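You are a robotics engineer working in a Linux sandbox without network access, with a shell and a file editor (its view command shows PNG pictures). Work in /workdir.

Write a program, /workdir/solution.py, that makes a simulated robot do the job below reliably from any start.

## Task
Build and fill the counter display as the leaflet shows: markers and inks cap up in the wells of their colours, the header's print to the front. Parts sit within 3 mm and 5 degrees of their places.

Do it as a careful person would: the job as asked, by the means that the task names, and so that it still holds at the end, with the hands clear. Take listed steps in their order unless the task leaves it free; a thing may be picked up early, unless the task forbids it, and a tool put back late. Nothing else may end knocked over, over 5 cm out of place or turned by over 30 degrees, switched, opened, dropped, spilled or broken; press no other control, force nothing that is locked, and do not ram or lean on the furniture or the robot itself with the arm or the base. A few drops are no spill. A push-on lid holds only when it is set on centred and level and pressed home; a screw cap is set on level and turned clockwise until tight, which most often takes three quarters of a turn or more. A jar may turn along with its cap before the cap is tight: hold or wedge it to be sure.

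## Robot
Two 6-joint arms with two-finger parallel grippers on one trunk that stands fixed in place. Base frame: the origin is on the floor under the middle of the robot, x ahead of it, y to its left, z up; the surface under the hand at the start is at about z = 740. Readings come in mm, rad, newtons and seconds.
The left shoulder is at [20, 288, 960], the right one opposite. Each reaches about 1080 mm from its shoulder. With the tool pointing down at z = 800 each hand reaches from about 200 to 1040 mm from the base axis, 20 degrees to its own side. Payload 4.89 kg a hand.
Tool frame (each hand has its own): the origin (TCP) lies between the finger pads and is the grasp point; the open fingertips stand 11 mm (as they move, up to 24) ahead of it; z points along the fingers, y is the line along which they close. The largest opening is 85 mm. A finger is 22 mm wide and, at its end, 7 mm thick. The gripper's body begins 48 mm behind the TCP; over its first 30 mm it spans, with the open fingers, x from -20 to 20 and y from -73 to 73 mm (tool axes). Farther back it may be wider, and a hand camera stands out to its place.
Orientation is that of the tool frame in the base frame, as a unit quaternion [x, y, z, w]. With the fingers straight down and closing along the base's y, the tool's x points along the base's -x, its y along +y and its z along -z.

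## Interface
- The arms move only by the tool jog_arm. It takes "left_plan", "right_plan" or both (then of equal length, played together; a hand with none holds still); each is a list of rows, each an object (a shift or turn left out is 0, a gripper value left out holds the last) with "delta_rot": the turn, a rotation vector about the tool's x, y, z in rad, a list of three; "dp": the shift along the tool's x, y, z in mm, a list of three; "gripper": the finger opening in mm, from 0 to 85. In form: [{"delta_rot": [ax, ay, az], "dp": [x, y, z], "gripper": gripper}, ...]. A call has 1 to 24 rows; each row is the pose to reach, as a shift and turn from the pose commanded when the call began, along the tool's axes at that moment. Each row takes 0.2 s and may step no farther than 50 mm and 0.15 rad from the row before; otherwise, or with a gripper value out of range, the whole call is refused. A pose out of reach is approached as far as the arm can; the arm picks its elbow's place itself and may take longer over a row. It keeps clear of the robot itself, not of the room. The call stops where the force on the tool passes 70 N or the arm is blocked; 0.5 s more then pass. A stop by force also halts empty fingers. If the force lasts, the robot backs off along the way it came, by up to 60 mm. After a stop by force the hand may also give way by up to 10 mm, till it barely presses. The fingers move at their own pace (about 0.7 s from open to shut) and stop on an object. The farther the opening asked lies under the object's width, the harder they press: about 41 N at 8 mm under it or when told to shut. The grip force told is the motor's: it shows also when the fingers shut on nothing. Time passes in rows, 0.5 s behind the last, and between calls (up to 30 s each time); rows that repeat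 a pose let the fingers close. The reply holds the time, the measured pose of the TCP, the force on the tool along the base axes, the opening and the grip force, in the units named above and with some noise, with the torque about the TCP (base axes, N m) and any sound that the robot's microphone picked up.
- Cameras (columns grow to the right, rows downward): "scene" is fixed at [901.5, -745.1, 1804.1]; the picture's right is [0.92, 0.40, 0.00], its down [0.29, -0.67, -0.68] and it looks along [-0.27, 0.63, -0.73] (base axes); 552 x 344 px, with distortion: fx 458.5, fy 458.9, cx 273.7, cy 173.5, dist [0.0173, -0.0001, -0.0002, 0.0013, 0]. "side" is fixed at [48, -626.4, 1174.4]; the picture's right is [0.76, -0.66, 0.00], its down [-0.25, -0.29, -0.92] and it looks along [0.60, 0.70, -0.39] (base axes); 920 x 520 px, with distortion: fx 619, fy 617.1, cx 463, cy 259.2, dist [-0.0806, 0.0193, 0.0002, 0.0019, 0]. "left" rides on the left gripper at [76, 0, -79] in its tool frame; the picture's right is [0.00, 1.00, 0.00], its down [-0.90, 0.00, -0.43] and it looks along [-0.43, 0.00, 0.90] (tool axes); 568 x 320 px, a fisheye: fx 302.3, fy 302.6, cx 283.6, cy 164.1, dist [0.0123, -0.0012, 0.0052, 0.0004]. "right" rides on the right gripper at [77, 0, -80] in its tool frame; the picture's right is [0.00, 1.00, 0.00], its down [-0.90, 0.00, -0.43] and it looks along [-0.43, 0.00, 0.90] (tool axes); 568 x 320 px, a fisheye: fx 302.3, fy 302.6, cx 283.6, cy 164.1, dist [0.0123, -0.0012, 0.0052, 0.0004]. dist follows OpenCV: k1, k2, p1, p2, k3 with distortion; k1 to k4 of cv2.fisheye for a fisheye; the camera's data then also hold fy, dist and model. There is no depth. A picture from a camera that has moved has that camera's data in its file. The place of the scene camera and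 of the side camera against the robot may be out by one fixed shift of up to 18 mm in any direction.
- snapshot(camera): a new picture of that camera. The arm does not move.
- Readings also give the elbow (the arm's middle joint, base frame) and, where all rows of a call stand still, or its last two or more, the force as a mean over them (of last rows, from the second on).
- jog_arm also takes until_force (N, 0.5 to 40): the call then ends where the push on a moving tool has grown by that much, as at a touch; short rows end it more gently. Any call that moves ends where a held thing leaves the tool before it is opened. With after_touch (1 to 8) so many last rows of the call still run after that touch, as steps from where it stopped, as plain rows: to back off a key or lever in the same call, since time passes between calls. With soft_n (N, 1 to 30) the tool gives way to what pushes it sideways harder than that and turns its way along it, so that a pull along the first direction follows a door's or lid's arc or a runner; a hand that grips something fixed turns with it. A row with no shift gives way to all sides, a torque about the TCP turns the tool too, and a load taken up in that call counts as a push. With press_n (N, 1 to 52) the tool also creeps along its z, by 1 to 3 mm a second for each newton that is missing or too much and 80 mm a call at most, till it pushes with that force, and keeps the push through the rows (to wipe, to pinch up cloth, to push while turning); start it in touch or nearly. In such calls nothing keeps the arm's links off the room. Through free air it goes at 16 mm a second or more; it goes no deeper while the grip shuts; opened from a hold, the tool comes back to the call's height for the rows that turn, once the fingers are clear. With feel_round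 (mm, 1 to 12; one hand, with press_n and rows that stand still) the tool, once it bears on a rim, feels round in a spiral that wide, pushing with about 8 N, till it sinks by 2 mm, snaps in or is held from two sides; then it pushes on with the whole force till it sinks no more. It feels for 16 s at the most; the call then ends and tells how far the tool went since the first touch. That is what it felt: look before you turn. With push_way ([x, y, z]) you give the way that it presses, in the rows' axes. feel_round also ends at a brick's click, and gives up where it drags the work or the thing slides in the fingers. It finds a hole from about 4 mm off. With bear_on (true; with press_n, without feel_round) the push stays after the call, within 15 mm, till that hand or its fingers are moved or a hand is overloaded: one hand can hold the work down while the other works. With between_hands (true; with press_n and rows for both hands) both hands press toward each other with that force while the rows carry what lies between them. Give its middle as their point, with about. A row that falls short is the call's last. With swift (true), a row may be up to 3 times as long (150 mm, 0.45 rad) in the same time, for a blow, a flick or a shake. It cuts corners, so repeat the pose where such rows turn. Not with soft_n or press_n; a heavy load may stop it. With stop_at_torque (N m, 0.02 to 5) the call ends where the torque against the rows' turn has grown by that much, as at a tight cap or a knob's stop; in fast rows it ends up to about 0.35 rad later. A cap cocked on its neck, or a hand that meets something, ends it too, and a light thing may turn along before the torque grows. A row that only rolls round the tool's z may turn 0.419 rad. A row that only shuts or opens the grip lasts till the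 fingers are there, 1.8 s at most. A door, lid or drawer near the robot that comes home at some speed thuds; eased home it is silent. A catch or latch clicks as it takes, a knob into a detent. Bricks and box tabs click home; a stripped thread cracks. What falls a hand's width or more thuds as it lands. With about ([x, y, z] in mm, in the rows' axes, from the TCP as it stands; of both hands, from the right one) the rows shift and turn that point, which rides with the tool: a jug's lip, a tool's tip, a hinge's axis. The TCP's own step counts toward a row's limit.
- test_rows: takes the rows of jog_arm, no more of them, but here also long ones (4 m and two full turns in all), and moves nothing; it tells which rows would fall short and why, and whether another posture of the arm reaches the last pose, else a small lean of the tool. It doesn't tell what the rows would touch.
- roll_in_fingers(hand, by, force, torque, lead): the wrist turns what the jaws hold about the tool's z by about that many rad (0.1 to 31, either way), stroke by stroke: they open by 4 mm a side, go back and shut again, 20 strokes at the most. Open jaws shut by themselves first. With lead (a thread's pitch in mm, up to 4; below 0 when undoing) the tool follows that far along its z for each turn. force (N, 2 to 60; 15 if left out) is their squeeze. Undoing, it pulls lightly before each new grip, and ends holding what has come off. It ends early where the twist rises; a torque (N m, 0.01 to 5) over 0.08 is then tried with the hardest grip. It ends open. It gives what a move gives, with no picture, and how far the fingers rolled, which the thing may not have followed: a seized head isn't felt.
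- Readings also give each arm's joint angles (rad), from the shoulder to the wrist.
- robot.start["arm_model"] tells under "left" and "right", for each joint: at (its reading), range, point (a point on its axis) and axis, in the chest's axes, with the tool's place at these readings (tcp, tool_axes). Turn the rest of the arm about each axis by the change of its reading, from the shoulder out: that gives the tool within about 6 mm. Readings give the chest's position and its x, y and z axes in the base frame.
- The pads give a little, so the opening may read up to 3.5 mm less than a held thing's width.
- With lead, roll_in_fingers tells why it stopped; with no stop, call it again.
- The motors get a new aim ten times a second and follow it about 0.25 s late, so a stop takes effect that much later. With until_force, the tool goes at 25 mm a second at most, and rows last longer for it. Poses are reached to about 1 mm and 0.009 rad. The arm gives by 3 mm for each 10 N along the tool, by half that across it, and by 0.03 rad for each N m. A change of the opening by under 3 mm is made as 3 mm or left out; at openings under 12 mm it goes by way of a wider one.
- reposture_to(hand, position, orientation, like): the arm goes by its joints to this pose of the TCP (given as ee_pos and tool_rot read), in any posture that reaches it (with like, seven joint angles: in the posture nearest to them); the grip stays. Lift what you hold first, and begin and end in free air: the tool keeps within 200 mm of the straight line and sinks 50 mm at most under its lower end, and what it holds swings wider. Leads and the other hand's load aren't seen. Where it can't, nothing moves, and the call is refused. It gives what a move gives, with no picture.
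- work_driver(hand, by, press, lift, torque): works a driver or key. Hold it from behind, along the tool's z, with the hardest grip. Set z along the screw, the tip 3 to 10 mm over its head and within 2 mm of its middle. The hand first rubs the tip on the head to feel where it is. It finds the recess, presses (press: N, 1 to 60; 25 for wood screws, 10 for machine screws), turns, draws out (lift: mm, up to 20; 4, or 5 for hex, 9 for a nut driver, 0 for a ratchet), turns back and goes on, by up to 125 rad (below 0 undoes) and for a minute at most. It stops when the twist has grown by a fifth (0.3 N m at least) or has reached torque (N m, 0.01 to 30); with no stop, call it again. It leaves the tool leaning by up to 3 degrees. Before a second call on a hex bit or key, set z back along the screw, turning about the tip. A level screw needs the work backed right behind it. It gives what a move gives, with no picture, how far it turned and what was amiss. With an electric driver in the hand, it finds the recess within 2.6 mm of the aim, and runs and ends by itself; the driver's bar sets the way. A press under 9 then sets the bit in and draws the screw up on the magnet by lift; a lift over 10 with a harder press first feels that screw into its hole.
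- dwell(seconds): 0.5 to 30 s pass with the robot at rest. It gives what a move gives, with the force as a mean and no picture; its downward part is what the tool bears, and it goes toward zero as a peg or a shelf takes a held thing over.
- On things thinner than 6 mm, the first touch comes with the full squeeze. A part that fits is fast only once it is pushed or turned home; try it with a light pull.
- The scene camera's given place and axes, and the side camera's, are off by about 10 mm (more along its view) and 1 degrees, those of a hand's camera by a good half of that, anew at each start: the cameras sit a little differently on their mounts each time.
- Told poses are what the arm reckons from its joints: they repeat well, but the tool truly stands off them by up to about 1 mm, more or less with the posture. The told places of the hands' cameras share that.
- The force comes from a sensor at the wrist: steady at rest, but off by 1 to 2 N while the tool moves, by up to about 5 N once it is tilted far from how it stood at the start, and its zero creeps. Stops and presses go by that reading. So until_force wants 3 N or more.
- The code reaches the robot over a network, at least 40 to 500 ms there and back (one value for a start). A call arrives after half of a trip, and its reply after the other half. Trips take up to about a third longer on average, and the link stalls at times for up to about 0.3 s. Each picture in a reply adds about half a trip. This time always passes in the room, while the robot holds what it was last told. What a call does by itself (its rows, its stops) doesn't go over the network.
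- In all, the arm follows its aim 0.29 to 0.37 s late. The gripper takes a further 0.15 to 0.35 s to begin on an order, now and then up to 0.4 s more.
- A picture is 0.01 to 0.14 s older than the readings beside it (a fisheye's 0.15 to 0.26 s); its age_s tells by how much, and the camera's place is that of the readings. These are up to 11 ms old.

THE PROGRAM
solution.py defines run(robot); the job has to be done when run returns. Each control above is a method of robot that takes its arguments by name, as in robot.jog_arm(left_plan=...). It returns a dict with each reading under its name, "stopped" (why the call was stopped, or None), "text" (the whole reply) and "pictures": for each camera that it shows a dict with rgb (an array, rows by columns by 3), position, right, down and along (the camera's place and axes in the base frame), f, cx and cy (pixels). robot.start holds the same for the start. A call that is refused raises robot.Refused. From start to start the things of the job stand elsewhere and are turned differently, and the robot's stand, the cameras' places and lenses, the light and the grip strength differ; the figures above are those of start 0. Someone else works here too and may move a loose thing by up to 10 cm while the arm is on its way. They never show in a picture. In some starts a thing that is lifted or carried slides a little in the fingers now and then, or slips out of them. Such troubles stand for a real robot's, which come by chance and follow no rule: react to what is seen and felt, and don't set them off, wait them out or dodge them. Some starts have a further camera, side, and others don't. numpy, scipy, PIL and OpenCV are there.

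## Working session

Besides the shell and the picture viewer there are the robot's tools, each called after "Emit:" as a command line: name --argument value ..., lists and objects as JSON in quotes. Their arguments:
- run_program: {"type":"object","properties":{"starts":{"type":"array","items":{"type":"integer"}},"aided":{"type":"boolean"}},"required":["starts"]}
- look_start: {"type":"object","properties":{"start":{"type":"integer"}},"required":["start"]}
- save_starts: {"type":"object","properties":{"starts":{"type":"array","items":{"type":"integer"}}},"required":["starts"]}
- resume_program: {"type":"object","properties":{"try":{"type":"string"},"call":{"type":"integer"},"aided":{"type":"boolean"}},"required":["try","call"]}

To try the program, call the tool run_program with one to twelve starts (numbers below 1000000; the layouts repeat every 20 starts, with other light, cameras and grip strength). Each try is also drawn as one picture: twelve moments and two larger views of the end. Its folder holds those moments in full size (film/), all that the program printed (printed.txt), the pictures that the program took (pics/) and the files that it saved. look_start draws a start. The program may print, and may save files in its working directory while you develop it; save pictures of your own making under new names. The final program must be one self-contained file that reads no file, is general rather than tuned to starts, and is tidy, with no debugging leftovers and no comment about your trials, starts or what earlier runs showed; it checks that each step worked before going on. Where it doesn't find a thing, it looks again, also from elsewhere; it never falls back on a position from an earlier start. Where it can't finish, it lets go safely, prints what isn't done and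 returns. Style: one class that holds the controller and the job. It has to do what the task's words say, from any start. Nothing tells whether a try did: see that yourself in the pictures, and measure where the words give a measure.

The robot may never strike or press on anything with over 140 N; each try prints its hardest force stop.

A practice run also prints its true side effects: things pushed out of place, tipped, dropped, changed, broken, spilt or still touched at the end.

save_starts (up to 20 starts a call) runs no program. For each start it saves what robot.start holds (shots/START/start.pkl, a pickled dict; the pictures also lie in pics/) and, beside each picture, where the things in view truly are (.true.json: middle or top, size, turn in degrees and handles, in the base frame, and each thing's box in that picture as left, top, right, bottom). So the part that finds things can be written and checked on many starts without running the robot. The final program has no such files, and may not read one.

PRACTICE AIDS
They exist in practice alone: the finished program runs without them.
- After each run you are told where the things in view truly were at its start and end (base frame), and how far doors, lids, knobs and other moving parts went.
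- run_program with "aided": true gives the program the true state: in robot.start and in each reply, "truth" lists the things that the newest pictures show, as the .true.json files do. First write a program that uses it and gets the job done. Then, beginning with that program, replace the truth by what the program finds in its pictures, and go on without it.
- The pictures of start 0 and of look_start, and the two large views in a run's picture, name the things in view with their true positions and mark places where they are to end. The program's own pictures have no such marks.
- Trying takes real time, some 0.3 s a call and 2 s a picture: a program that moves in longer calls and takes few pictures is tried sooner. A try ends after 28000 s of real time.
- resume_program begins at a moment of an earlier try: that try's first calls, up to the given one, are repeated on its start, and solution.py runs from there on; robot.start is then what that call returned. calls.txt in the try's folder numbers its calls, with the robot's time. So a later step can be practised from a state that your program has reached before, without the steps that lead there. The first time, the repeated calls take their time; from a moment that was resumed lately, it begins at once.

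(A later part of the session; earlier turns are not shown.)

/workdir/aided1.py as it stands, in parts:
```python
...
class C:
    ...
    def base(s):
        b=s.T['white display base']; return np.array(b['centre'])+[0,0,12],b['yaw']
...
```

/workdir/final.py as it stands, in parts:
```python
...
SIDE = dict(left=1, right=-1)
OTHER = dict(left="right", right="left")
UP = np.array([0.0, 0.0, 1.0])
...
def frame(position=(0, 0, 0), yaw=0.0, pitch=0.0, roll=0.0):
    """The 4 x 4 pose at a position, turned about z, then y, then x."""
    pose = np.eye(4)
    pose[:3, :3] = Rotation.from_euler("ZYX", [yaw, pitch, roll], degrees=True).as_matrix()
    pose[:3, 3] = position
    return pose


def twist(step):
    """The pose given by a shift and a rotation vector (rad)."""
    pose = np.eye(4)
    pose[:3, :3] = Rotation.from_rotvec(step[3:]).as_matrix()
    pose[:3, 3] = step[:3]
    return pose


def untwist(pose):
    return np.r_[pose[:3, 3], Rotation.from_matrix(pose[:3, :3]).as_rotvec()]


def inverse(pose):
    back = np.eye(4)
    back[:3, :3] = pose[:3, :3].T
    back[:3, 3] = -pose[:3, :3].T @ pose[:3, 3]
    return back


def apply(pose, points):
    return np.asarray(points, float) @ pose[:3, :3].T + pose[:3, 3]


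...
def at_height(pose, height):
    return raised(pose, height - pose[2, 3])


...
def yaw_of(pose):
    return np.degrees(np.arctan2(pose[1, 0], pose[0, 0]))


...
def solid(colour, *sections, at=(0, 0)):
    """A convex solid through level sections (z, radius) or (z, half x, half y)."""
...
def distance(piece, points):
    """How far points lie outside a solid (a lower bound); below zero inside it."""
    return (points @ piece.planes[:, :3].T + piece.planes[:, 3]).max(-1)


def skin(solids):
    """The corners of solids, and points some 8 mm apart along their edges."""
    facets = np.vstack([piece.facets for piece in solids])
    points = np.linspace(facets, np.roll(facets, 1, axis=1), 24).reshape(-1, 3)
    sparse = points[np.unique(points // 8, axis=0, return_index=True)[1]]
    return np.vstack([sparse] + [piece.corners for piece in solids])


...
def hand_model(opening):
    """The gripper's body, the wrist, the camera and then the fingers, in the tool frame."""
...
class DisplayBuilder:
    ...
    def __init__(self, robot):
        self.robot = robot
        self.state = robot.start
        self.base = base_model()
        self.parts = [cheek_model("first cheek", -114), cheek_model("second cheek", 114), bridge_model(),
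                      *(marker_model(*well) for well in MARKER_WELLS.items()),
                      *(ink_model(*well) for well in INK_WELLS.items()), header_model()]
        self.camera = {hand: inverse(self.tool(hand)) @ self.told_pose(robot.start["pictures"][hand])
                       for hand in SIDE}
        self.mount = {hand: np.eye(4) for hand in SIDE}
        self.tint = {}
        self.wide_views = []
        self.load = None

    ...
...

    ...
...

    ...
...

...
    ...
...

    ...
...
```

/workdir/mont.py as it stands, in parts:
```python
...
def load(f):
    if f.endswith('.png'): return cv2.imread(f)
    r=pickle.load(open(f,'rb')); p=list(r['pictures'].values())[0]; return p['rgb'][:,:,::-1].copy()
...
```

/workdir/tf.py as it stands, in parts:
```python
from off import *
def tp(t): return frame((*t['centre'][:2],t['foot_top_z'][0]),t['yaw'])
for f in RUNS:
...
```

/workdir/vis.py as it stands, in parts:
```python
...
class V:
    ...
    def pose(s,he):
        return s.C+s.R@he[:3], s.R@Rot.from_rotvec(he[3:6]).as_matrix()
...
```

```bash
        return (np.maximum(values, 0).sum(0) / np.maximum((values >= 0).sum(0), min(2, len(views)))) ** 2

    def guesses(self, part, views, stance):
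        """The poses in a stance (a pose over the origin) that best explain the part's colour."""
        core, shell = (apply(stance, points) for points in part.probes)
        middle = core.mean(0) * [1, 1, 0]
        core, shell = (points[points[:, 2] > part.hidden] - middle for points in (core, shell))
        yaws = np.arange(0, 360, 360 if len(part.spins) > 2 and stance[2, 2] > 0.9 else 6)
        spots = np.stack(np.meshgrid(np.arange(130, 900, 4.0), np.arange(-680, 680, 4.0), 0), -1).reshape(-1, 3)
        nearest = core[np.argsort(np.linalg.norm(core[:, :2], axis=1))[:3]]
        rough = self.filled(views, part.colour, spots[:, None] + nearest).mean(1)
        spots = spots[np.argsort(-rough)[:min(150000 // len(yaws), (rough > 0.1).sum())]]
        scores = np.zeros((len(spots), len(yaws)))
        for k, yaw in enumerate(yaws):
            inside, around = (self.filled(views, part.colour, spots[:, None] + apply(frame(yaw=yaw), points))
                              for points in (core[:32], shell[:32]))
            scores[:, k] = inside.mean(1) - around.mean(1)
        found = []
        while len(found) < 20 and scores.size and scores.max() > 0.08:
            spot, k = np.unravel_index(scores.argmax(), scores.shape)
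            found.append(frame(spots[spot], yaws[k]) @ frame(-middle) @ stance)
            scores[np.ix_(np.linalg.norm(spots - spots[spot], axis=1) < 14, abs(wrap(yaws - yaws[k])) < 40)] = 0
        if part.kind == "header":
            found += [pose @ frame(yaw=180) for pose in found]
        taken = [other.pose[:3, 3] for other in self.parts if other is not part and other.pose is not None]
        return [pose for pose in found if all(np.linalg.norm(pose[:3, 3] - place) > 12 for place in taken)]

    def search(self, part, views, anywhere):
        """Looks for a part in its holder and, with anywhere, also standing or lying elsewhere."""
        part.hidden = TABLE_Z + part.holder[2]
        starts = self.guesses(part, views, frame((0, 0, TABLE_Z + part.rest)))
        found = held = self.best_fit(part, views, starts, spread((4, 4, 0.6), (1, 1, 5)))
        if anywhere:
            part.hidden = 0
            stances = [np.eye(4)] + ([] if part.lying is None else [part.lying])
            for stance, height in product(stances, (2, 13, 24, 35)):
                starts = self.guesses(part, views, raised(stance, TABLE_Z + height))
                loose = self.best_fit(part, views, starts, spread((4, 4, 4), (6, 6, 6)))
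                if loose and (not found or loose.merit > found.merit * (1.15 if found is held else 1)):
                    found = loose
        if found:
            part.pose, part.seen = found.pose, found.pose[:3, 3]
        if found and found is held:
            half_x, half_y, height = part.holder
            part.hidden = TABLE_Z + height
            part.block = solid(None, (0, half_x, half_y), (height, half_x, half_y)), at_height(found.pose, TABLE_Z)
        return found is not None

    # ------------------------------------------------------------ finding the base

    def table_plan(self, view, xs, ys):
        """A view as seen from straight above, at the height of the base's top, and its median colour."""
        grid = np.stack([*np.meshgrid(xs, ys), np.full((len(ys), len(xs)), TABLE_Z + BASE_TOP)], -1)
        pixels = self.project(view, grid)
        plan, shown = self.sample(cv2.GaussianBlur(view.rgb, (0, 0), 1), pixels), self.in_picture(view, pixels)
        grey = np.median(plan[shown], axis=0)
        return np.where(shown[..., None], plan / grey, 1), grey

    def base_guesses(self, view):
        """Poses at which the base's top correlates best with a view."""
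        cell, half = 2.5, 64
        xs, ys = np.arange(100, 900, cell), np.arange(-560, 560, cell)
        plan, grey = self.table_plan(view, xs, ys)
        self.tint.setdefault(view.hand, grey / grey.mean())
        paints = dict(white=(0.6, 0.6, 0.6), black=(0.35, 0.35, 0.35), blue=(0.4, 0.9, 1.5),
                      green=(0.5, 1.25, 0.7), orange=(1.6, 1.1, 0.5), red=(1.5, 0.5, 0.5),
                      purple=(0.85, 0.5, 1.1))
        fine = np.ones((8 * half, 8 * half, 3), np.float32)

        def paint(corners, colour):
            spots = np.round(corners[:, :2] * 4 / cell + 4 * half - 0.5).astype(np.int32)
            cv2.fillConvexPoly(fine, spots, colour)

        paint(outline(130, 70), (1.6, 1.6, 1.6))
        for patch in self.base.marks:
            paint(patch.corners, paints[patch.colour])
            if not patch.hole:
                paint(0.72 * patch.corners + 0.28 * patch.corners.mean(0), (0.7, 0.7, 0.7))

        def features(image):
            image = cv2.GaussianBlur(image.astype(np.float32), (0, 0), 1)
            level = image.mean(-1, keepdims=True)
            image = level + 2.5 * (image - level)
            return image - cv2.GaussianBlur(image, (0, 0), 8)

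        pattern = features(cv2.resize(fine, (2 * half, 2 * half), interpolation=cv2.INTER_AREA))
        plan = features(plan)
        guesses = []
        for yaw in range(0, 360, 5):
            turn = cv2.getRotationMatrix2D((half - 0.5, half - 0.5), -yaw, 1)
            score = cv2.matchTemplate(plan, cv2.warpAffine(pattern, turn, pattern.shape[:2]), cv2.TM_CCORR)
            _, best, _, (col, row) = cv2.minMaxLoc(score)
            guesses.append((best, xs[col] + (half - 0.5) * cell, ys[row] + (half - 0.5) * cell, yaw))
        return [frame((x, y, TABLE_Z), yaw) for _, x, y, yaw in sorted(guesses, reverse=True)[:4]]

    def solve_mount(self, sightings):
        """A camera's true place on its hand, from the base's poses fitted in several views.

        Returns the correction, the base's pose and the worst view's miss in pixels.
        """
        spots = np.array(list(product((-110, 0, 110), (-50, 50), (BASE_TOP,))))
        seen = [self.project(view, apply(pose, spots)) for view, pose in sightings]
        first = sightings[0][1]
        flat = frame((*first[:2, 3], TABLE_Z), yaw_of(first))

        def misses(x):
            points = apply(flat @ twist(x[6:]), spots)
            return np.array([self.project(view, points, view.told @ twist(x[:6])) - pixels
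                             for (view, _), pixels in zip(sightings, seen)])

        sigma = np.r_[spread((10, 10, 15), (1, 1, 1)), spread((99, 99, 1), (0.05, 0.05, 99))]
        x = least_squares(lambda x: np.r_[misses(x).ravel() / 0.7, x / sigma], np.zeros(12), x_scale=sigma).x
        worst = np.sqrt((misses(x) ** 2).sum(-1).mean(-1)).max()
        return twist(x[:6]), flat @ twist(x[6:]), worst

E
cat > src/c_motion.py <<'E'
    # ------------------------------------------------------------ moving

    def tool(self, hand):
        turn = Rotation.from_quat(self.state[f"{hand}_tool_rot"]).as_rotvec()
        return twist(np.r_[self.state[f"{hand}_ee_pos"], turn])

    def opening(self, hand):
        return self.state[f"{hand}_opening"]

    def hand_solids(self, hand):
        return [(piece, self.tool(hand)) for piece in hand_model(self.opening(hand))]

    @staticmethod
    def middle_yaw(hand, pose):
        """The tool's yaw at which the last joint is in the middle of its range."""
        arm = apply(pose, (0, 0, -240))[:2] - (60, 420 * SIDE[hand])
        return np.degrees(np.arctan2(arm[1], arm[0]) + SIDE[hand] * np.arcsin(min(1, 134 / np.linalg.norm(arm))))

    def coordinates(self, hand, pose):
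        """Position, yaw, pitch and roll of a tool pose, with the yaw that the wrist can reach."""
        yaw, pitch, roll = Rotation.from_matrix((pose @ DOWN)[:3, :3]).as_euler("ZYX", degrees=True)
        middle = self.middle_yaw(hand, pose)
        return np.r_[pose[:3, 3], middle + wrap(yaw - middle), pitch, roll]

    def path(self, hand, start, end, step, turn):
        """Tool poses on the straight way from start to end, at most a step and a turn apart."""
        first, last = self.coordinates(hand, start), self.coordinates(hand, end)
        count = int(max(np.linalg.norm((last - first)[:3]) / step, abs(last - first)[3:].sum() / turn)) + 1
        return [frame(x[:3], *x[3:]) @ DOWN for x in np.linspace(first, last, count + 1)[1:]]

    def rows(self, hand, poses):
        steps = [untwist(inverse(self.tool(hand)) @ pose) for pose in poses]
        return [dict(dp=step[:3].tolist(), delta_rot=step[3:].tolist()) for step in steps]

    def reachable(self, hand, pose):
        """Whether the arm can come over a pose from where it is, and down to it."""
        start, height = self.tool(hand), max(SAFE_Z, pose[2, 3])
        over = at_height(start, max(height, start[2, 3]))
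        poses = [over, *self.path(hand, over, at_height(pose, height), 300, 60), pose]
        return "every row is in reach" in self.robot.test_rows(**{f"{hand}_plan": self.rows(hand, poses)})["text"]

    def jog(self, hand, rows, **options):
        """Runs rows, and notices if a held part has gone."""
        self.state = self.robot.jog_arm(**{f"{hand}_plan": rows}, **options)
        load = self.load
        if load:
            load.part.pose = self.tool(load.hand) @ load.in_hand
            if self.opening(load.hand) < load.opening - 2.5:
                load.part.seen, load.part.pose, self.load = load.part.pose[:3, 3], None, None
                raise RuntimeError("it slipped out of the fingers")

    def set_fingers(self, hand, opening):
        if abs(self.opening(hand) - opening) > 2:
            self.jog(hand, [dict(gripper=opening)])
            self.jog(hand, [dict(gripper=opening)])

    def move(self, hand, target, step=45, touch=None):
        """Moves straight to a pose. With touch (N) it stops at a contact and tells if there was one."""
        poses = self.path(hand, self.tool(hand), target, step, 8)
        while poses:
            now, poses = poses[:20], poses[20:]
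            self.jog(hand, self.rows(hand, now + now[-1:]), **(dict(until_force=touch) if touch else {}))
            if self.state["stopped"] and touch:
                return True
            if self.state["stopped"] or np.linalg.norm((self.tool(hand) - now[-1])[:3, 3]) > 8:
                raise RuntimeError(f"the {hand} arm fell short ({self.state['stopped'] or 'out of reach'})")
        return False

    def line_up(self, hand, target, point=(0, 0, 0)):
        """Moves sideways until a point of the tool frame is over where the target pose has it."""
        for _ in range(4):
            now = self.tool(hand)
            miss = np.linalg.norm((apply(now, point) - apply(target, point))[:2])
            if miss < 0.5 and np.linalg.norm(untwist(inverse(now) @ target)[3:]) < 0.012:
                break
            self.move(hand, at_height(target, now[2, 3]), step=15)

    def obstacles(self, hand, part):
        """The solids that a hand which handles a part has to keep off."""
        blocks = [other.block for other in self.parts if other.block]
        return self.scenery(part) + blocks + self.hand_solids(OTHER[hand])

    @staticmethod
    def clearance(points, obstacles, enough):
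        """The least gap between points and the table or the obstacles, but at most enough."""
        least = min(enough, points[:, 2].min() - TABLE_Z)
        for piece, pose in obstacles:
            near = np.linalg.norm(points - apply(pose, piece.middle), axis=1) < piece.radius + enough
            if near.any():
                least = min(least, distance(piece, apply(inverse(pose), points[near])).min())
        return least

    def travel(self, hand, target):
        """Goes up and across to above a pose, just high enough to clear everything known."""
        start, body = self.tool(hand), skin(hand_model(self.opening(hand)))[::3]
        part = self.load.part if self.load and self.load.hand == hand else None
        if part:
            body = np.vstack([body, apply(self.load.in_hand, part.skin)])
        lowest = max(start[2, 3], target[2, 3])
        start, end = at_height(start, lowest), at_height(target, lowest)
        swept = np.vstack([apply(pose, body) for pose in [start] + self.path(hand, start, end, 20, 8)])
        obstacles = self.obstacles(hand, part)
        for rise in range(0, 330, 15):
            if self.clearance(swept + rise * UP, obstacles, 30) >= 30:
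                break
        else:
            raise RuntimeError(f"the {hand} hand has no free way")
        if lowest + rise > self.tool(hand)[2, 3] + 2:
            self.move(hand, raised(start, rise), step=30)
        self.move(hand, raised(end, rise))

    def park(self, hand):
        """Takes a hand out of the way, high on its own side."""
        target = frame((380, 430 * SIDE[hand], SAFE_Z + 40)) @ DOWN
        if np.linalg.norm((self.tool(hand) - target)[:2, 3]) > 10:
            self.travel(hand, target)

    def look(self, hand, spot, yaw, pitch, away):
        """A view of a spot from a safe height, or None if the hand can't get there."""
        pose = frame(spot, yaw, pitch) @ DOWN
        eye, along = self.camera[hand][:3, 3], self.camera[hand][:3, 2]
        pose[:3, 3] -= pose[:3, :3] @ (eye + away * along)
        along = pose[:3, :3] @ along
        pose[:3, 3] += along * max(0, SAFE_Z - pose[2, 3]) / along[2]
        body = apply(pose, skin(hand_model(85)))
        if self.clearance(body, self.hand_solids(OTHER[hand]), 70) < 70 or not self.reachable(hand, pose):
            return None
        self.travel(hand, pose)
        if self.tool(hand)[2, 3] > pose[2, 3] + 3:
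            self.move(hand, pose)
        self.set_fingers(hand, 85)
        return self.snapshot(hand)

E
cat > src/d_job.py <<'E'
    # ------------------------------------------------------------ knowing where things are

    def set_base(self, pose):
        for part in self.parts:
            if part.placed:
                part.pose = pose @ inverse(self.base.pose) @ part.pose
        self.base.pose = pose

    def fit_base(self, view, start, sigma):
        """The base's pose in a view, fitted with the parts in it as they stand at start."""
        known = self.base.pose
        self.set_base(start)
        found = self.fit(self.base, [view], start, sigma, reaches=(9, 6, 4, 2.5, 2))
        self.set_base(start if known is None else known)
        return found

    def find_base(self, hand):
        """Finds the base anywhere on the table. Returns the view and the pose fitted in it."""
        self.park(OTHER[hand])
        bridge = self.parts[2]
        for y, yaw in product((0, 150, -150), (0, -40, 40)):
            view = self.look(hand, (480, y, TABLE_Z), yaw * SIDE[hand], 18, 440)
            if view is None:
                continue
            starts = self.base_guesses(view)
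            if bridge.placed:
                stance = frame((0, 0, TABLE_Z + BRIDGE_SEAT))
                starts += [pose @ frame(yaw=spin) @ inverse(bridge.goal)
                           for pose, spin in product(self.guesses(bridge, [view], stance)[:8], bridge.spins)]
            found = max((self.fit_base(view, start, spread((10, 10, 15), (1, 1, 4))) for start in starts),
                        key=lambda fit: fit.merit)
            if found.share > 0.72 and found.count > 80:
                self.set_base(frame((*found.pose[:2, 3], TABLE_Z), yaw_of(found.pose)))
                return view, found.pose
        raise RuntimeError("the base is not to be seen")

    def calibrate(self, hand):
        """Measures how a hand's camera sits, from views of the base all round."""
        for _ in range(3):
            sightings = [self.find_base(hand)]
            for yaw, pitch, away in ((0, 15, 340), (-70, -5, 350), (-130, 15, 330), (-30, -15, 400), (60, 20, 330)):
                self.mount[hand], pose, _ = self.solve_mount(sightings)
                view = self.look(hand, apply(pose, BASE_TOP * UP), yaw * SIDE[hand], pitch, away)
                if view is not None:
                    found = self.fit_base(view, pose, spread((10, 10, 15), (1, 1, 4)))
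                    if found.share > 0.7:
                        sightings.append((view, found.pose))
            self.mount[hand], pose, worst = self.solve_mount(sightings)
            if len(sightings) > 4 and worst < 0.9:
                return self.set_base(pose)
            self.mount[hand] = np.eye(4)
        raise RuntimeError(f"the {hand} camera's views of the base don't agree")

    def track_base(self, view):
        """Follows the base in a view; False if it isn't about where it was."""
        level = frame((*self.base.pose[:2, 3], TABLE_Z), yaw_of(self.base.pose))
        found = self.fit_base(view, level, spread((4, 4, 0.7), (0.1, 0.1, 2)))
        if found.share < 0.62 or found.count < 40:
            return False
        self.set_base(found.pose)
        return True

    def find(self, part, anywhere=False):
        """Looks for a part round where it was last seen, or its like, and then all over the table."""
        if len(self.wide_views) > 1 and not anywhere and self.search(part, self.wide_views, False):
            return
        like = [other.seen for other in self.parts if other.kind == part.kind and other.seen is not None]
        first = part.seen if part.seen is not None else np.mean(like or [(540, 300 * SIDE[part.hand], 0)], axis=0)
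        others = sorted(product((380, 620), (-400, -130, 130, 400)), key=lambda p: np.linalg.norm(first[:2] - p))
        for x, y in [first[:2]] + others:
            hand = self.hand_for(part, y)
            self.park(OTHER[hand])
            self.wide_views = []
            for yaw, pitch in ((0, -5), (-45, 10), (35, 10), (-90, 15)):
                view = self.look(hand, (x, y, TABLE_Z + 50), yaw * SIDE[hand], pitch, 400)
                if view is None:
                    continue
                self.wide_views = self.wide_views[-2:] + [view]
                if len(self.wide_views) < 2:
                    continue
                if anywhere and self.confirm(part, self.wide_views):
                    return
                if self.search(part, self.wide_views, anywhere or len(self.wide_views) > 2):
                    return
        raise RuntimeError(f"the {part.name} is not to be seen")

    def follow(self, part, view):
        """Brings a loose part's pose up to date from a near view."""
        found = self.best_fit(part, [view], [part.pose], spread((4, 4, 0.5), (0.7, 0.7, 3)))
        if found is None:
            part.pose = None
            raise RuntimeError("it is not where it was")
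        part.pose, part.seen = found.pose, found.pose[:3, 3]

    def measure_grip(self, views):
        """Fits how the held part sits in the fingers. Returns how far it has slid."""
        part, tool = self.load.part, self.tool(self.load.hand)
        before, sigma = tool @ self.load.in_hand, spread((1.5, 0.8, 3), (0.4, 2, 0.5))
        found = self.best_fit(part, views, [raised(before, -slide) for slide in (0, 4)], sigma, tool)
        if found is None or found.share < 0.7:
            starts = [raised(tool @ frame(pitch=swing) @ self.load.in_hand, -slide)
                      for slide, swing in product(range(0, 44, 4), (0, -6, 6))]
            found = self.best_fit(part, views, starts, sigma, tool)
        if found is None:
            return 0.0
        self.load.in_hand, part.pose = inverse(tool) @ found.pose, found.pose
        return before[2, 3] - found.pose[2, 3]

    def confirm(self, part, views):
        """Whether the views show a part seated in its place; if so, it counts as placed."""
        if not self.track_base(views[-1]):
            return False
        part.hidden, goal = 0, self.base.pose @ part.goal
        found = self.best_fit(part, views, [goal], spread((0.6, 0.6, 3), (1.5, 1.5, 0.7)))
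        if found is None:
            return False
        off = inverse(goal) @ found.pose
        if np.linalg.norm(off[:3, 3]) < 2.5 and angle(off[:3, 2], UP) < 4:
            part.pose, part.placed = found.pose, True
        return part.placed

    # ------------------------------------------------------------ choosing grips

    @staticmethod
    def hand_for(part, y):
        return part.hand if y * SIDE[part.hand] > -130 else OTHER[part.hand]

    def rank(self, hand, part, poses):
        """The tool poses that the hand has room for, with their costs, the best first."""
        body, obstacles, ranked = skin(hand_model(part.opening)), self.obstacles(hand, part), []
        for pose in poses:
            turn = abs(self.coordinates(hand, pose)[3] - self.middle_yaw(hand, pose))
            if turn < 167:
                points = apply(pose, body)
                gap = self.clearance(np.vstack([points + rise * UP for rise in (0, 30)]), obstacles, 10)
                if gap > 0:
                    ranked.append((10 - gap + (turn / 80) ** 2, pose))
        return sorted(ranked, key=lambda option: option[0])

    def seats(self, hand, part, in_hand):
        """The tool poses that would put a part in its place, ranked."""
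        goal = self.base.pose @ part.goal
        return self.rank(hand, part, [goal @ frame(yaw=spin) @ inverse(in_hand) for spin in part.spins])

    def grasps(self, part, pitch):
        """Tool poses on a part at a pitch of the grip, high enough to keep the fingers off the table."""
        pose = part.pose
        upright = pose[2, 2] > 0.9
        if len(part.spins) > 2:
            level = np.cross(UP, pose[:3, 2]) if not upright else self.base.pose[:3, 1]
            pose = pose @ frame(yaw=np.degrees(np.arctan2(-level @ pose[:3, 0], level @ pose[:3, 1])))
        fingers = np.vstack([piece.corners for piece in hand_model(part.width)[4:]])
        floor = max(TABLE_Z, apply(pose, part.skin)[:, 2].min() - (20 if upright else 0))
        height, yaws, _ = part.grip
        for spin, yaw in product(part.spins, yaws):
            tool = pose @ frame(yaw=spin) @ frame((0, 0, height), yaw, pitch) @ DOWN
            if angle(tool[:3, 2], -UP) < 48 and abs(tool[2, 1]) < 0.2:
                tool = raised(tool, max(0, floor + 1.5 - apply(tool, fingers)[:, 2].min()))
                yield tool, inverse(tool) @ pose @ frame(yaw=spin)

    def choose_grasp(self, hand, part):
        """The tool pose from which a part can best be both taken and put in its place."""
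        favoured = part.grip[2]
        upright = part.pose[2, 2] > 0.9
        pitches = [favoured + d for d in (0, -10, 10, 20, -20)] if upright else [-45, 45, -60, 60, -75, 75]
        options = []
        for order, pitch in enumerate(pitches):
            grasps = list(self.grasps(part, pitch))
            in_hand = {id(tool): held for tool, held in grasps}
            seats = {}
            for cost, tool in self.rank(hand, part, [tool for tool, _ in grasps]):
                key = in_hand[id(tool)].round(2).tobytes()
                if key not in seats:
                    seats[key] = next((c for c, seat in self.seats(hand, part, in_hand[id(tool)])[:4]
                                       if self.reachable(hand, seat)), None)
                if seats[key] is not None:
                    options.append((cost + seats[key] + 2 * order, tool))
        for _, tool in sorted(options, key=lambda option: option[0])[:40]:
            if self.reachable(hand, tool):
                return tool
        part.pose = None
        raise RuntimeError("there is no room to take it")

    # ------------------------------------------------------------ taking and placing

    def take(self, hand, part):
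        """Grips a part, looking again on the way down, and lifts it."""
        grip = inverse(part.pose) @ self.choose_grasp(hand, part)
        self.set_fingers(hand, part.opening)
        self.travel(hand, raised(part.pose @ grip, 110))
        for rise in (48, 0):
            self.follow(part, self.snapshot(hand))
            target = raised(part.pose @ grip, rise)
            self.line_up(hand, target)
            if self.move(hand, target, step=5, touch=7) and self.tool(hand)[2, 3] > target[2, 3] + 3:
                part.pose = None
                raise RuntimeError("the fingers met something")
        self.follow(part, self.snapshot(hand))
        if np.linalg.norm((part.pose @ grip - self.tool(hand))[:2, 3]) > 4:
            raise RuntimeError("it has moved")
        self.wide_views = []
        self.set_fingers(hand, max(0, part.width - 9))
        if not max(1, part.width - 5) < self.opening(hand) < part.width + 4:
            part.pose = None
            raise RuntimeError("the fingers did not close on it")
        tool = self.tool(hand)
        in_hand = inverse(tool) @ part.pose
        self.load = Record(hand=hand, part=part, in_hand=in_hand, origin=part.pose, hidden=part.hidden,
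                           opening=self.opening(hand))
        part.hidden = 0
        self.move(hand, raised(tool, 40), step=8)
        if self.measure_grip([self.snapshot(hand)]) > 9:
            raise RuntimeError("it has slid in the fingers")

    def release(self):
        """Opens the fingers and draws the hand up."""
        load, self.load = self.load, None
        self.set_fingers(load.hand, load.part.opening)
        self.move(load.hand, raised(self.tool(load.hand), 55), step=12)

    def put_back(self):
        """Sets the held part down where it was taken from."""
        load = self.load
        target = load.origin @ inverse(load.in_hand)
        if np.linalg.norm((target - self.tool(load.hand))[:2, 3]) > 12:
            self.travel(load.hand, raised(target, 60))
        self.line_up(load.hand, target, load.in_hand[:3, 3])
        self.move(load.hand, raised(target, -3), step=4, touch=8)
        load.part.hidden = load.hidden
        self.release()

    def post_watcher(self, hand, part):
        """Sets the other hand's camera where it sees the face of a part that a hand holds edge-on."""
        watcher, goal = OTHER[hand], self.base.pose @ part.goal
        yaws = [-SIDE[watcher] * yaw for yaw in (50, 70, 90, 110, 130)]
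        facing = {yaw: np.sin(np.radians(yaw - yaw_of(goal))) for yaw in yaws}
        for yaw, pitch in product(sorted(yaws, key=lambda yaw: -abs(facing[yaw] + 0.1)), (-28, -15)):
            if self.look(watcher, apply(goal, 70 * UP), yaw, pitch, 450) is not None:
                return [watcher]
        return []

    def views_of_base(self, hand, watchers):
        """Pictures by a hand and its watchers, lined up on the base; None if the base has moved off."""
        views = [self.snapshot(hand)]
        if not self.track_base(views[0]):
            return None
        for watcher in watchers:
            view = self.snapshot(watcher)
            found = self.fit_base(view, self.base.pose, spread((2, 2, 1), (0.1, 0.1, 0.5)))
            if found.share > 0.6:
                view.pose = self.base.pose @ inverse(found.pose) @ view.pose
            views.insert(0, view)
        return views

    def insert(self, hand, part, spin, watchers):
        """Lowers the held part into its place, feeling for the opening. False if the base has moved off."""
        def seat():
            return self.base.pose @ part.goal @ spin @ inverse(self.load.in_hand)

        def height():
            return self.tool(hand)[2, 3] - seat()[2, 3]

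        def sight():
            views = self.views_of_base(hand, watchers)
            if views:
                self.measure_grip(views)
            return views is not None

        if not sight():
            return False
        self.line_up(hand, seat(), self.load.in_hand[:3, 3])
        self.move(hand, raised(seat(), part.depth + 5), step=5, touch=8)
        for x, y in ((0, 0), (0, 0), (1.3, 0), (-1.3, 0), (0, 1.3), (0, -1.3), (2.2, 0), (-2.2, 0)):
            if not sight():
                return False
            if height() < part.depth + 2:
                self.move(hand, raised(self.tool(hand), part.depth + 5 - height()), step=8)
            target = seat() @ frame((x, y, 0))
            self.line_up(hand, target, self.load.in_hand[:3, 3])
            self.move(hand, raised(target, -5), step=2.5, touch=9)
            if 2.5 < height() and not sight():
                return False
            if height() < 2.5:
                return True
            self.move(hand, raised(self.tool(hand), max(3, part.depth + 5 - height())), step=8)
        raise RuntimeError("it does not go in")

    def place(self, hand, part):
        """Carries the held part over its place, seats it, lets go and checks it."""
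        for _ in range(3):
            seat = next((seat for _, seat in self.seats(hand, part, self.load.in_hand)
                         if self.reachable(hand, seat)), None)
            if seat is None:
                raise RuntimeError("there is no room to put it in")
            spin = frame(yaw=min(part.spins, key=lambda spin: abs(wrap(
                yaw_of(inverse(self.base.pose @ part.goal) @ seat @ self.load.in_hand) - spin))))
            top = max(apply(pose, piece.corners)[:, 2].max() for body in [self.base] + self.parts
                      if body is self.base or body.placed for piece, pose in product(body.solids, [body.pose]))
            self.travel(hand, raised(seat, top + 35 - (self.base.pose @ part.goal)[2, 3]))
            watchers = self.post_watcher(hand, part) if part.kind == "header" else []
            if self.insert(hand, part, spin, watchers):
                break
            self.move(hand, raised(self.tool(hand), 80), step=10)
            self.find_base(OTHER[hand])
            self.park(OTHER[hand])
        else:
            raise RuntimeError("the base does not stay put")
        self.release()
        if not self.confirm(part, self.views_of_base(hand, watchers) or [self.snapshot(hand)]):
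            part.seen, part.pose = part.pose[:3, 3], None
            raise RuntimeError("it does not show in its place")

    # ------------------------------------------------------------ the job

    def clear_hands(self):
        """After a mishap: sets down what is held, opens the fingers a little and draws the hands up."""
        if self.load:
            self.put_back()
        for hand in SIDE:
            if self.tool(hand)[2, 3] < SAFE_Z - 5:
                self.set_fingers(hand, min(85, self.opening(hand) + 16))
                self.move(hand, at_height(self.tool(hand), SAFE_Z), step=15)

    def install(self, part):
        """Brings one part to its place, looking for it anew after whatever goes wrong."""
        for attempt in range(6):
            try:
                if attempt:
                    self.clear_hands()
                if part.pose is None:
                    self.find(part, anywhere=attempt > 0)
                if not part.placed:
                    hand = self.hand_for(part, part.pose[1, 3])
                    self.park(OTHER[hand])
                    self.take(hand, part)
                    self.place(hand, part)
                return
            except (RuntimeError, self.robot.Refused) as trouble:
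                print(f"{part.name}: {trouble}")
        raise RuntimeError(f"the {part.name} could not be put in")

    def build(self):
        try:
            for hand in ("right", "left"):
                self.calibrate(hand)
                self.wide_views = []
                for part in self.parts:
                    if part.hand == hand:
                        self.find(part)
            for part in self.parts:
                self.install(part)
        except (RuntimeError, self.robot.Refused) as trouble:
            print(f"Stopped: {trouble}")
        for step in (self.clear_hands, lambda: self.park("right"), lambda: self.park("left")):
            try:
                step()
            except (RuntimeError, self.robot.Refused) as trouble:
                print(f"While clearing the hands: {trouble}")
        missing = [part.name for part in self.parts if not part.placed]
        print(f"Not done: {', '.join(missing)}" if missing else "The display is built and filled.")


def run(robot):
    DisplayBuilder(robot).build()
E
cat > src/e_debug.py <<'E'


# ================================================================ development only
import pickle, time, traceback


class Recorder:
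    def __init__(s, robot):
        s.r = robot; s.Refused = robot.Refused; s.start = robot.start; s.log = [('start', {}, s.pack(robot.start))]; s.truth = []
    def pack(s, r):
        r = {k: v for k, v in r.items() if k != 'text' or 'time_s' not in r}
        r['pictures'] = {k: dict(p, rgb=cv2.imencode('.png', p['rgb'])[1]) for k, p in r.get('pictures', {}).items() if k in SIDE}
        return r
    def __getattr__(s, name):
        def call(**kw):
            r = getattr(s.r, name)(**kw)
            if 'truth' in r: s.truth = r['truth']
            s.log.append((name, kw, s.pack(r))); return r
        return call


class Debug(DisplayBuilder):
    lines = []
    def say(s, *a):
        s.lines.append(f"[{len(s.robot.log)} {s.state['time_s']:.0f}s] " + ' '.join(str(x) for x in a))
    def true_of(s, part, pose):
        key = dict(cheek='cheek', bridge='bridge', header='header', marker=part.colour + ' refill marker', ink=part.colour + ' ink refill')[part.kind]
        c = apply(pose, (part.skin.min(0) + part.skin.max(0)) / 2)
        T = [t for t in s.robot.truth if key in t['name']]
        if not T: return ''
        t = min(T, key=lambda t: np.linalg.norm(c - t['centre']))
        return f"err {(c - t['centre']).round(1)} tilt {angle(pose[:3, 2], UP):.1f}/{t['tilt']}"
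    def best_fit(s, body, views, starts, sigma, axes=None):
        r = super().best_fit(body, views, starts, sigma, axes)
        import sys
        who = sys._getframe(1).f_code.co_name
        if r is None and who != 'search':
            q = s.fit(body, views, starts[0], sigma, axes); s.say('  ', who, body.name, 'NONE', round(q.share, 2), q.count, s.has_colour(body, views, q.pose), s.true_of(body, starts[0]))
        elif r is not None: s.say('  ', who, body.name, len(starts), round(r.share, 2), r.count, s.true_of(body, r.pose))
        return r
    def fit_base(s, view, start, sigma):
        r = super().fit_base(view, start, sigma)
        s.say('   base', view.hand, round(r.share, 2), r.count, r.pose[:3, 3].round(1), round(yaw_of(r.pose), 1)); return r
    def move(s, hand, target, step=45, touch=None):
        r = super().move(hand, target, step, touch)
        if touch and (r or step < 3): s.say('  touch' if r else '  notouch', (s.tool(hand) - target)[:3, 3].round(1), s.state[hand + '_contact_force'], s.state['stopped'] if r and 'as was asked' not in s.state['stopped'] else '')
        if touch and step < 3: s.tries += 1
        return r
    def measure_grip(s, views):
        r = super().measure_grip(views)
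        s.say('   slide', round(r, 1), untwist(s.load.in_hand)[:3].round(1))
        if abs(r) > 2: s.notes.append(f'slid{r:.0f}')
        return r
    def choose_grasp(s, hand, part):
        t = time.process_time(); r = super().choose_grasp(hand, part); s.say('  grasp', s.coordinates(hand, r).round(), round(time.process_time() - t, 1)); return r
    def install(s, part):
        s.say('INSTALL', part.name); s.tries = 0; s.notes = []
        super().install(part)
        off = inverse(s.base.pose @ part.goal) @ part.pose
        s.say('DONE', part.name, s.tries, off[:3, 3].round(1), off[:2, 2].round(3) * 57)
        if s.tries > 1 or s.notes: print(part.name, 'tries', s.tries, *s.notes)
        if part.kind == 'header': print('header lean', round(off[1, 2] * 57.3, 2))
    def clear_hands(s):
        import sys
        s.say('CLEAR'); super().clear_hands()


def run(robot):
    np.set_printoptions(suppress=True)
    r = Recorder(robot); d = Debug(r)
    try: d.build()
    finally:
        pickle.dump(r.log, open('log.pkl', 'wb')); open('trace.txt', 'w').write('\n'.join(d.lines) + '\n')
E
cat > mk.sh <<'E'
#!/bin/sh
cd /workdir
cat src/a_head.py src/b_vision.py src/c_motion.py src/d_job.py > final.py
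cat final.py src/e_debug.py > dev.py
if [ "$1" = final ]; then cp final.py solution.py; else cp dev.py solution.py; fi
python -m pyflakes final.py 2>/dev/null; python -c "import dev"
E
chmod +x mk.sh && ./mk.sh && wc -l final.py
```

```text
1087 final.py
```

```bash
cd /workdir && cat > dry.py <<'E'
import sys,json,glob,pickle,time
from final import *
np.set_printoptions(suppress=True,linewidth=170)
def truth(n):
    T={}
    for f in glob.glob(f'shots/{n}/pics/*.true.json'):
        for t in json.load(open(f))['things']: T[(t['name'],tuple(t['centre']))]=t
    return list(T.values())
def tp(t): return frame((*t['centre'][:2],t['foot_top_z'][0]),t['yaw'])
class Fake:
    class Refused(Exception): pass
    def __init__(s,n):
        s.start=pickle.load(open(f'shots/{n}/start.pkl','rb')); s.st={k:v for k,v in s.start.items() if k!='pictures'}; s.st['stopped']=None; s.calls=0; s.rows=0; s.tests=0; s.gap=(999,); s.T=truth(n)
        t=[t for t in s.T if t['name']=='leaflet'][0]
        w=solid(None,(0,210,96),(1,210,96)); c=np.array([(x,y,z) for x in(-210,210) for y,z in((-96,0),(96,0),(45,265),(96,265))],float)
        w.planes=ConvexHull(c).equations; w.middle=np.array([0,0,130.]); w.radius=300; s.leaf=[(w,tp(t))]
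    def test_rows(s,**k): s.tests+=1; return dict(text='every row is in reach')
    def jog_arm(s,until_force=None,**k):
        (p,rows),=k.items(); h=p[:-5]; T0=s.b.tool(h); s.calls+=1; s.rows+=len(rows); s.st=dict(s.st); s.st['stopped']=None; prev=np.eye(4); assert len(rows)<=24
        body=skin(hand_model(s.st[h+'_opening']))[::4]; L=s.b.load
        if L and L.hand==h: body=np.vstack([body,apply(L.in_hand,L.part.skin)])
        for r in rows:
            d=twist(np.r_[r.get('dp',[0,0,0]),r.get('delta_rot',[0,0,0])]); u=untwist(inverse(prev)@d); prev=d
            assert np.linalg.norm(u[:3])<=50 and np.linalg.norm(u[3:])<=.15,u
            T=T0@d
            if 'gripper' in r: s.st[h+'_opening']=max(r['gripper'],s.b.cur.width) if r['gripper']<s.b.cur.width else r['gripper']
            g=float(distance(s.leaf[0][0],apply(inverse(s.leaf[0][1]),apply(T,body))).min())
            if g<s.gap[0]: s.gap=(round(g),s.b.cur.name,h,T[:3,3].round())
        s.st[h+'_ee_pos']=T[:3,3]; s.st[h+'_tool_rot']=Rotation.from_matrix(T[:3,:3]).as_quat(); return s.st
class Dry(DisplayBuilder):
    def snapshot(s,h): return h
    def calibrate(s,h):
        s.park(OTHER[h]); s.set_base(tp([t for t in s.robot.T if 'base' in t['name']][0]))
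        s.look(h,(480,0,740),0,18,440)
        for yaw,pitch,away in ((0,15,340),(-70,-5,350),(-130,15,330),(-30,-15,400),(60,20,330)): s.look(h,apply(s.base.pose,24*UP),yaw*SIDE[h],pitch,away)
    def find(s,part,anywhere=False):
        key=dict(cheek='cheek',bridge='bridge',header='header',marker=part.colour+' refill marker',ink=part.colour+' ink refill')[part.kind]
        t=[t for t in s.robot.T if key in t['name']][part.name=='second cheek']; part.pose=tp(t); part.seen=part.pose[:3,3]
        x,y,z=part.holder; part.block=solid(None,(0,x,y),(z,x,y)),at_height(part.pose,740)
    def follow(s,p,v): pass
    def measure_grip(s,v): return 0
    def views_of_base(s,h,w): return [h]
    def confirm(s,p,v): p.placed=True; p.pose=s.base.pose@p.goal; return True
    def install(s,p): s.cur=p; super().install(p)
    def choose_grasp(s,h,p):
        r=super().choose_grasp(h,p); s.out.append(s.coordinates(h,r)[3:5].round().astype(int).tolist()); return r
    def insert(s,h,p,spin,w):
        s.out[-1]+=[round(s.coordinates(h,s.tool(h))[3]),round(s.tool(h)[2,3])]; return super().insert(h,p,spin,w)
for n in map(int,sys.argv[1:]):
    r=Fake(n); b=Dry(r); r.b=b; b.cur=b.parts[0]; b.out=[]; t=time.time(); b.build()
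    print(n,round(yaw_of(b.base.pose)),round(time.time()-t),'s',r.calls,r.rows,r.tests,r.gap,str(b.out).replace(' ',''))
E
python dry.py 0 4
```

```text
The display is built and filled.
0 -49 66 s 236 1911 306 (62, 'second cheek', 'left', array([635., -63., 797.])) [[0,-10,-49,915],[0,-10,-49,1005],[90,0,-49,991],[41,0,37,1035],[41,0,-53,1032],[-49,0,-53,1032],[-4,0,-53,1032],[11,0,-53,1032],[11,0,-53,1032],[41,-15,44,968],[41,-15,44,968],[-4,-15,44,968],[-90,0,-49,1098]]
The display is built and filled.
4 8 85 s 237 1968 324 (104, 'orange marker', 'right', array([ 513., -445.,  867.])) [[0,-10,8,915],[0,-10,8,1035],[-90,0,8,871],[-52,0,31,1035],[-52,-10,1,1032],[-37,-10,1,1032],[-22,0,16,1032],[-7,0,16,1032],[-22,0,16,1032],[-52,-15,98,968],[-37,-15,98,968],[-22,-15,98,968],[-90,0,8,1098]]
```

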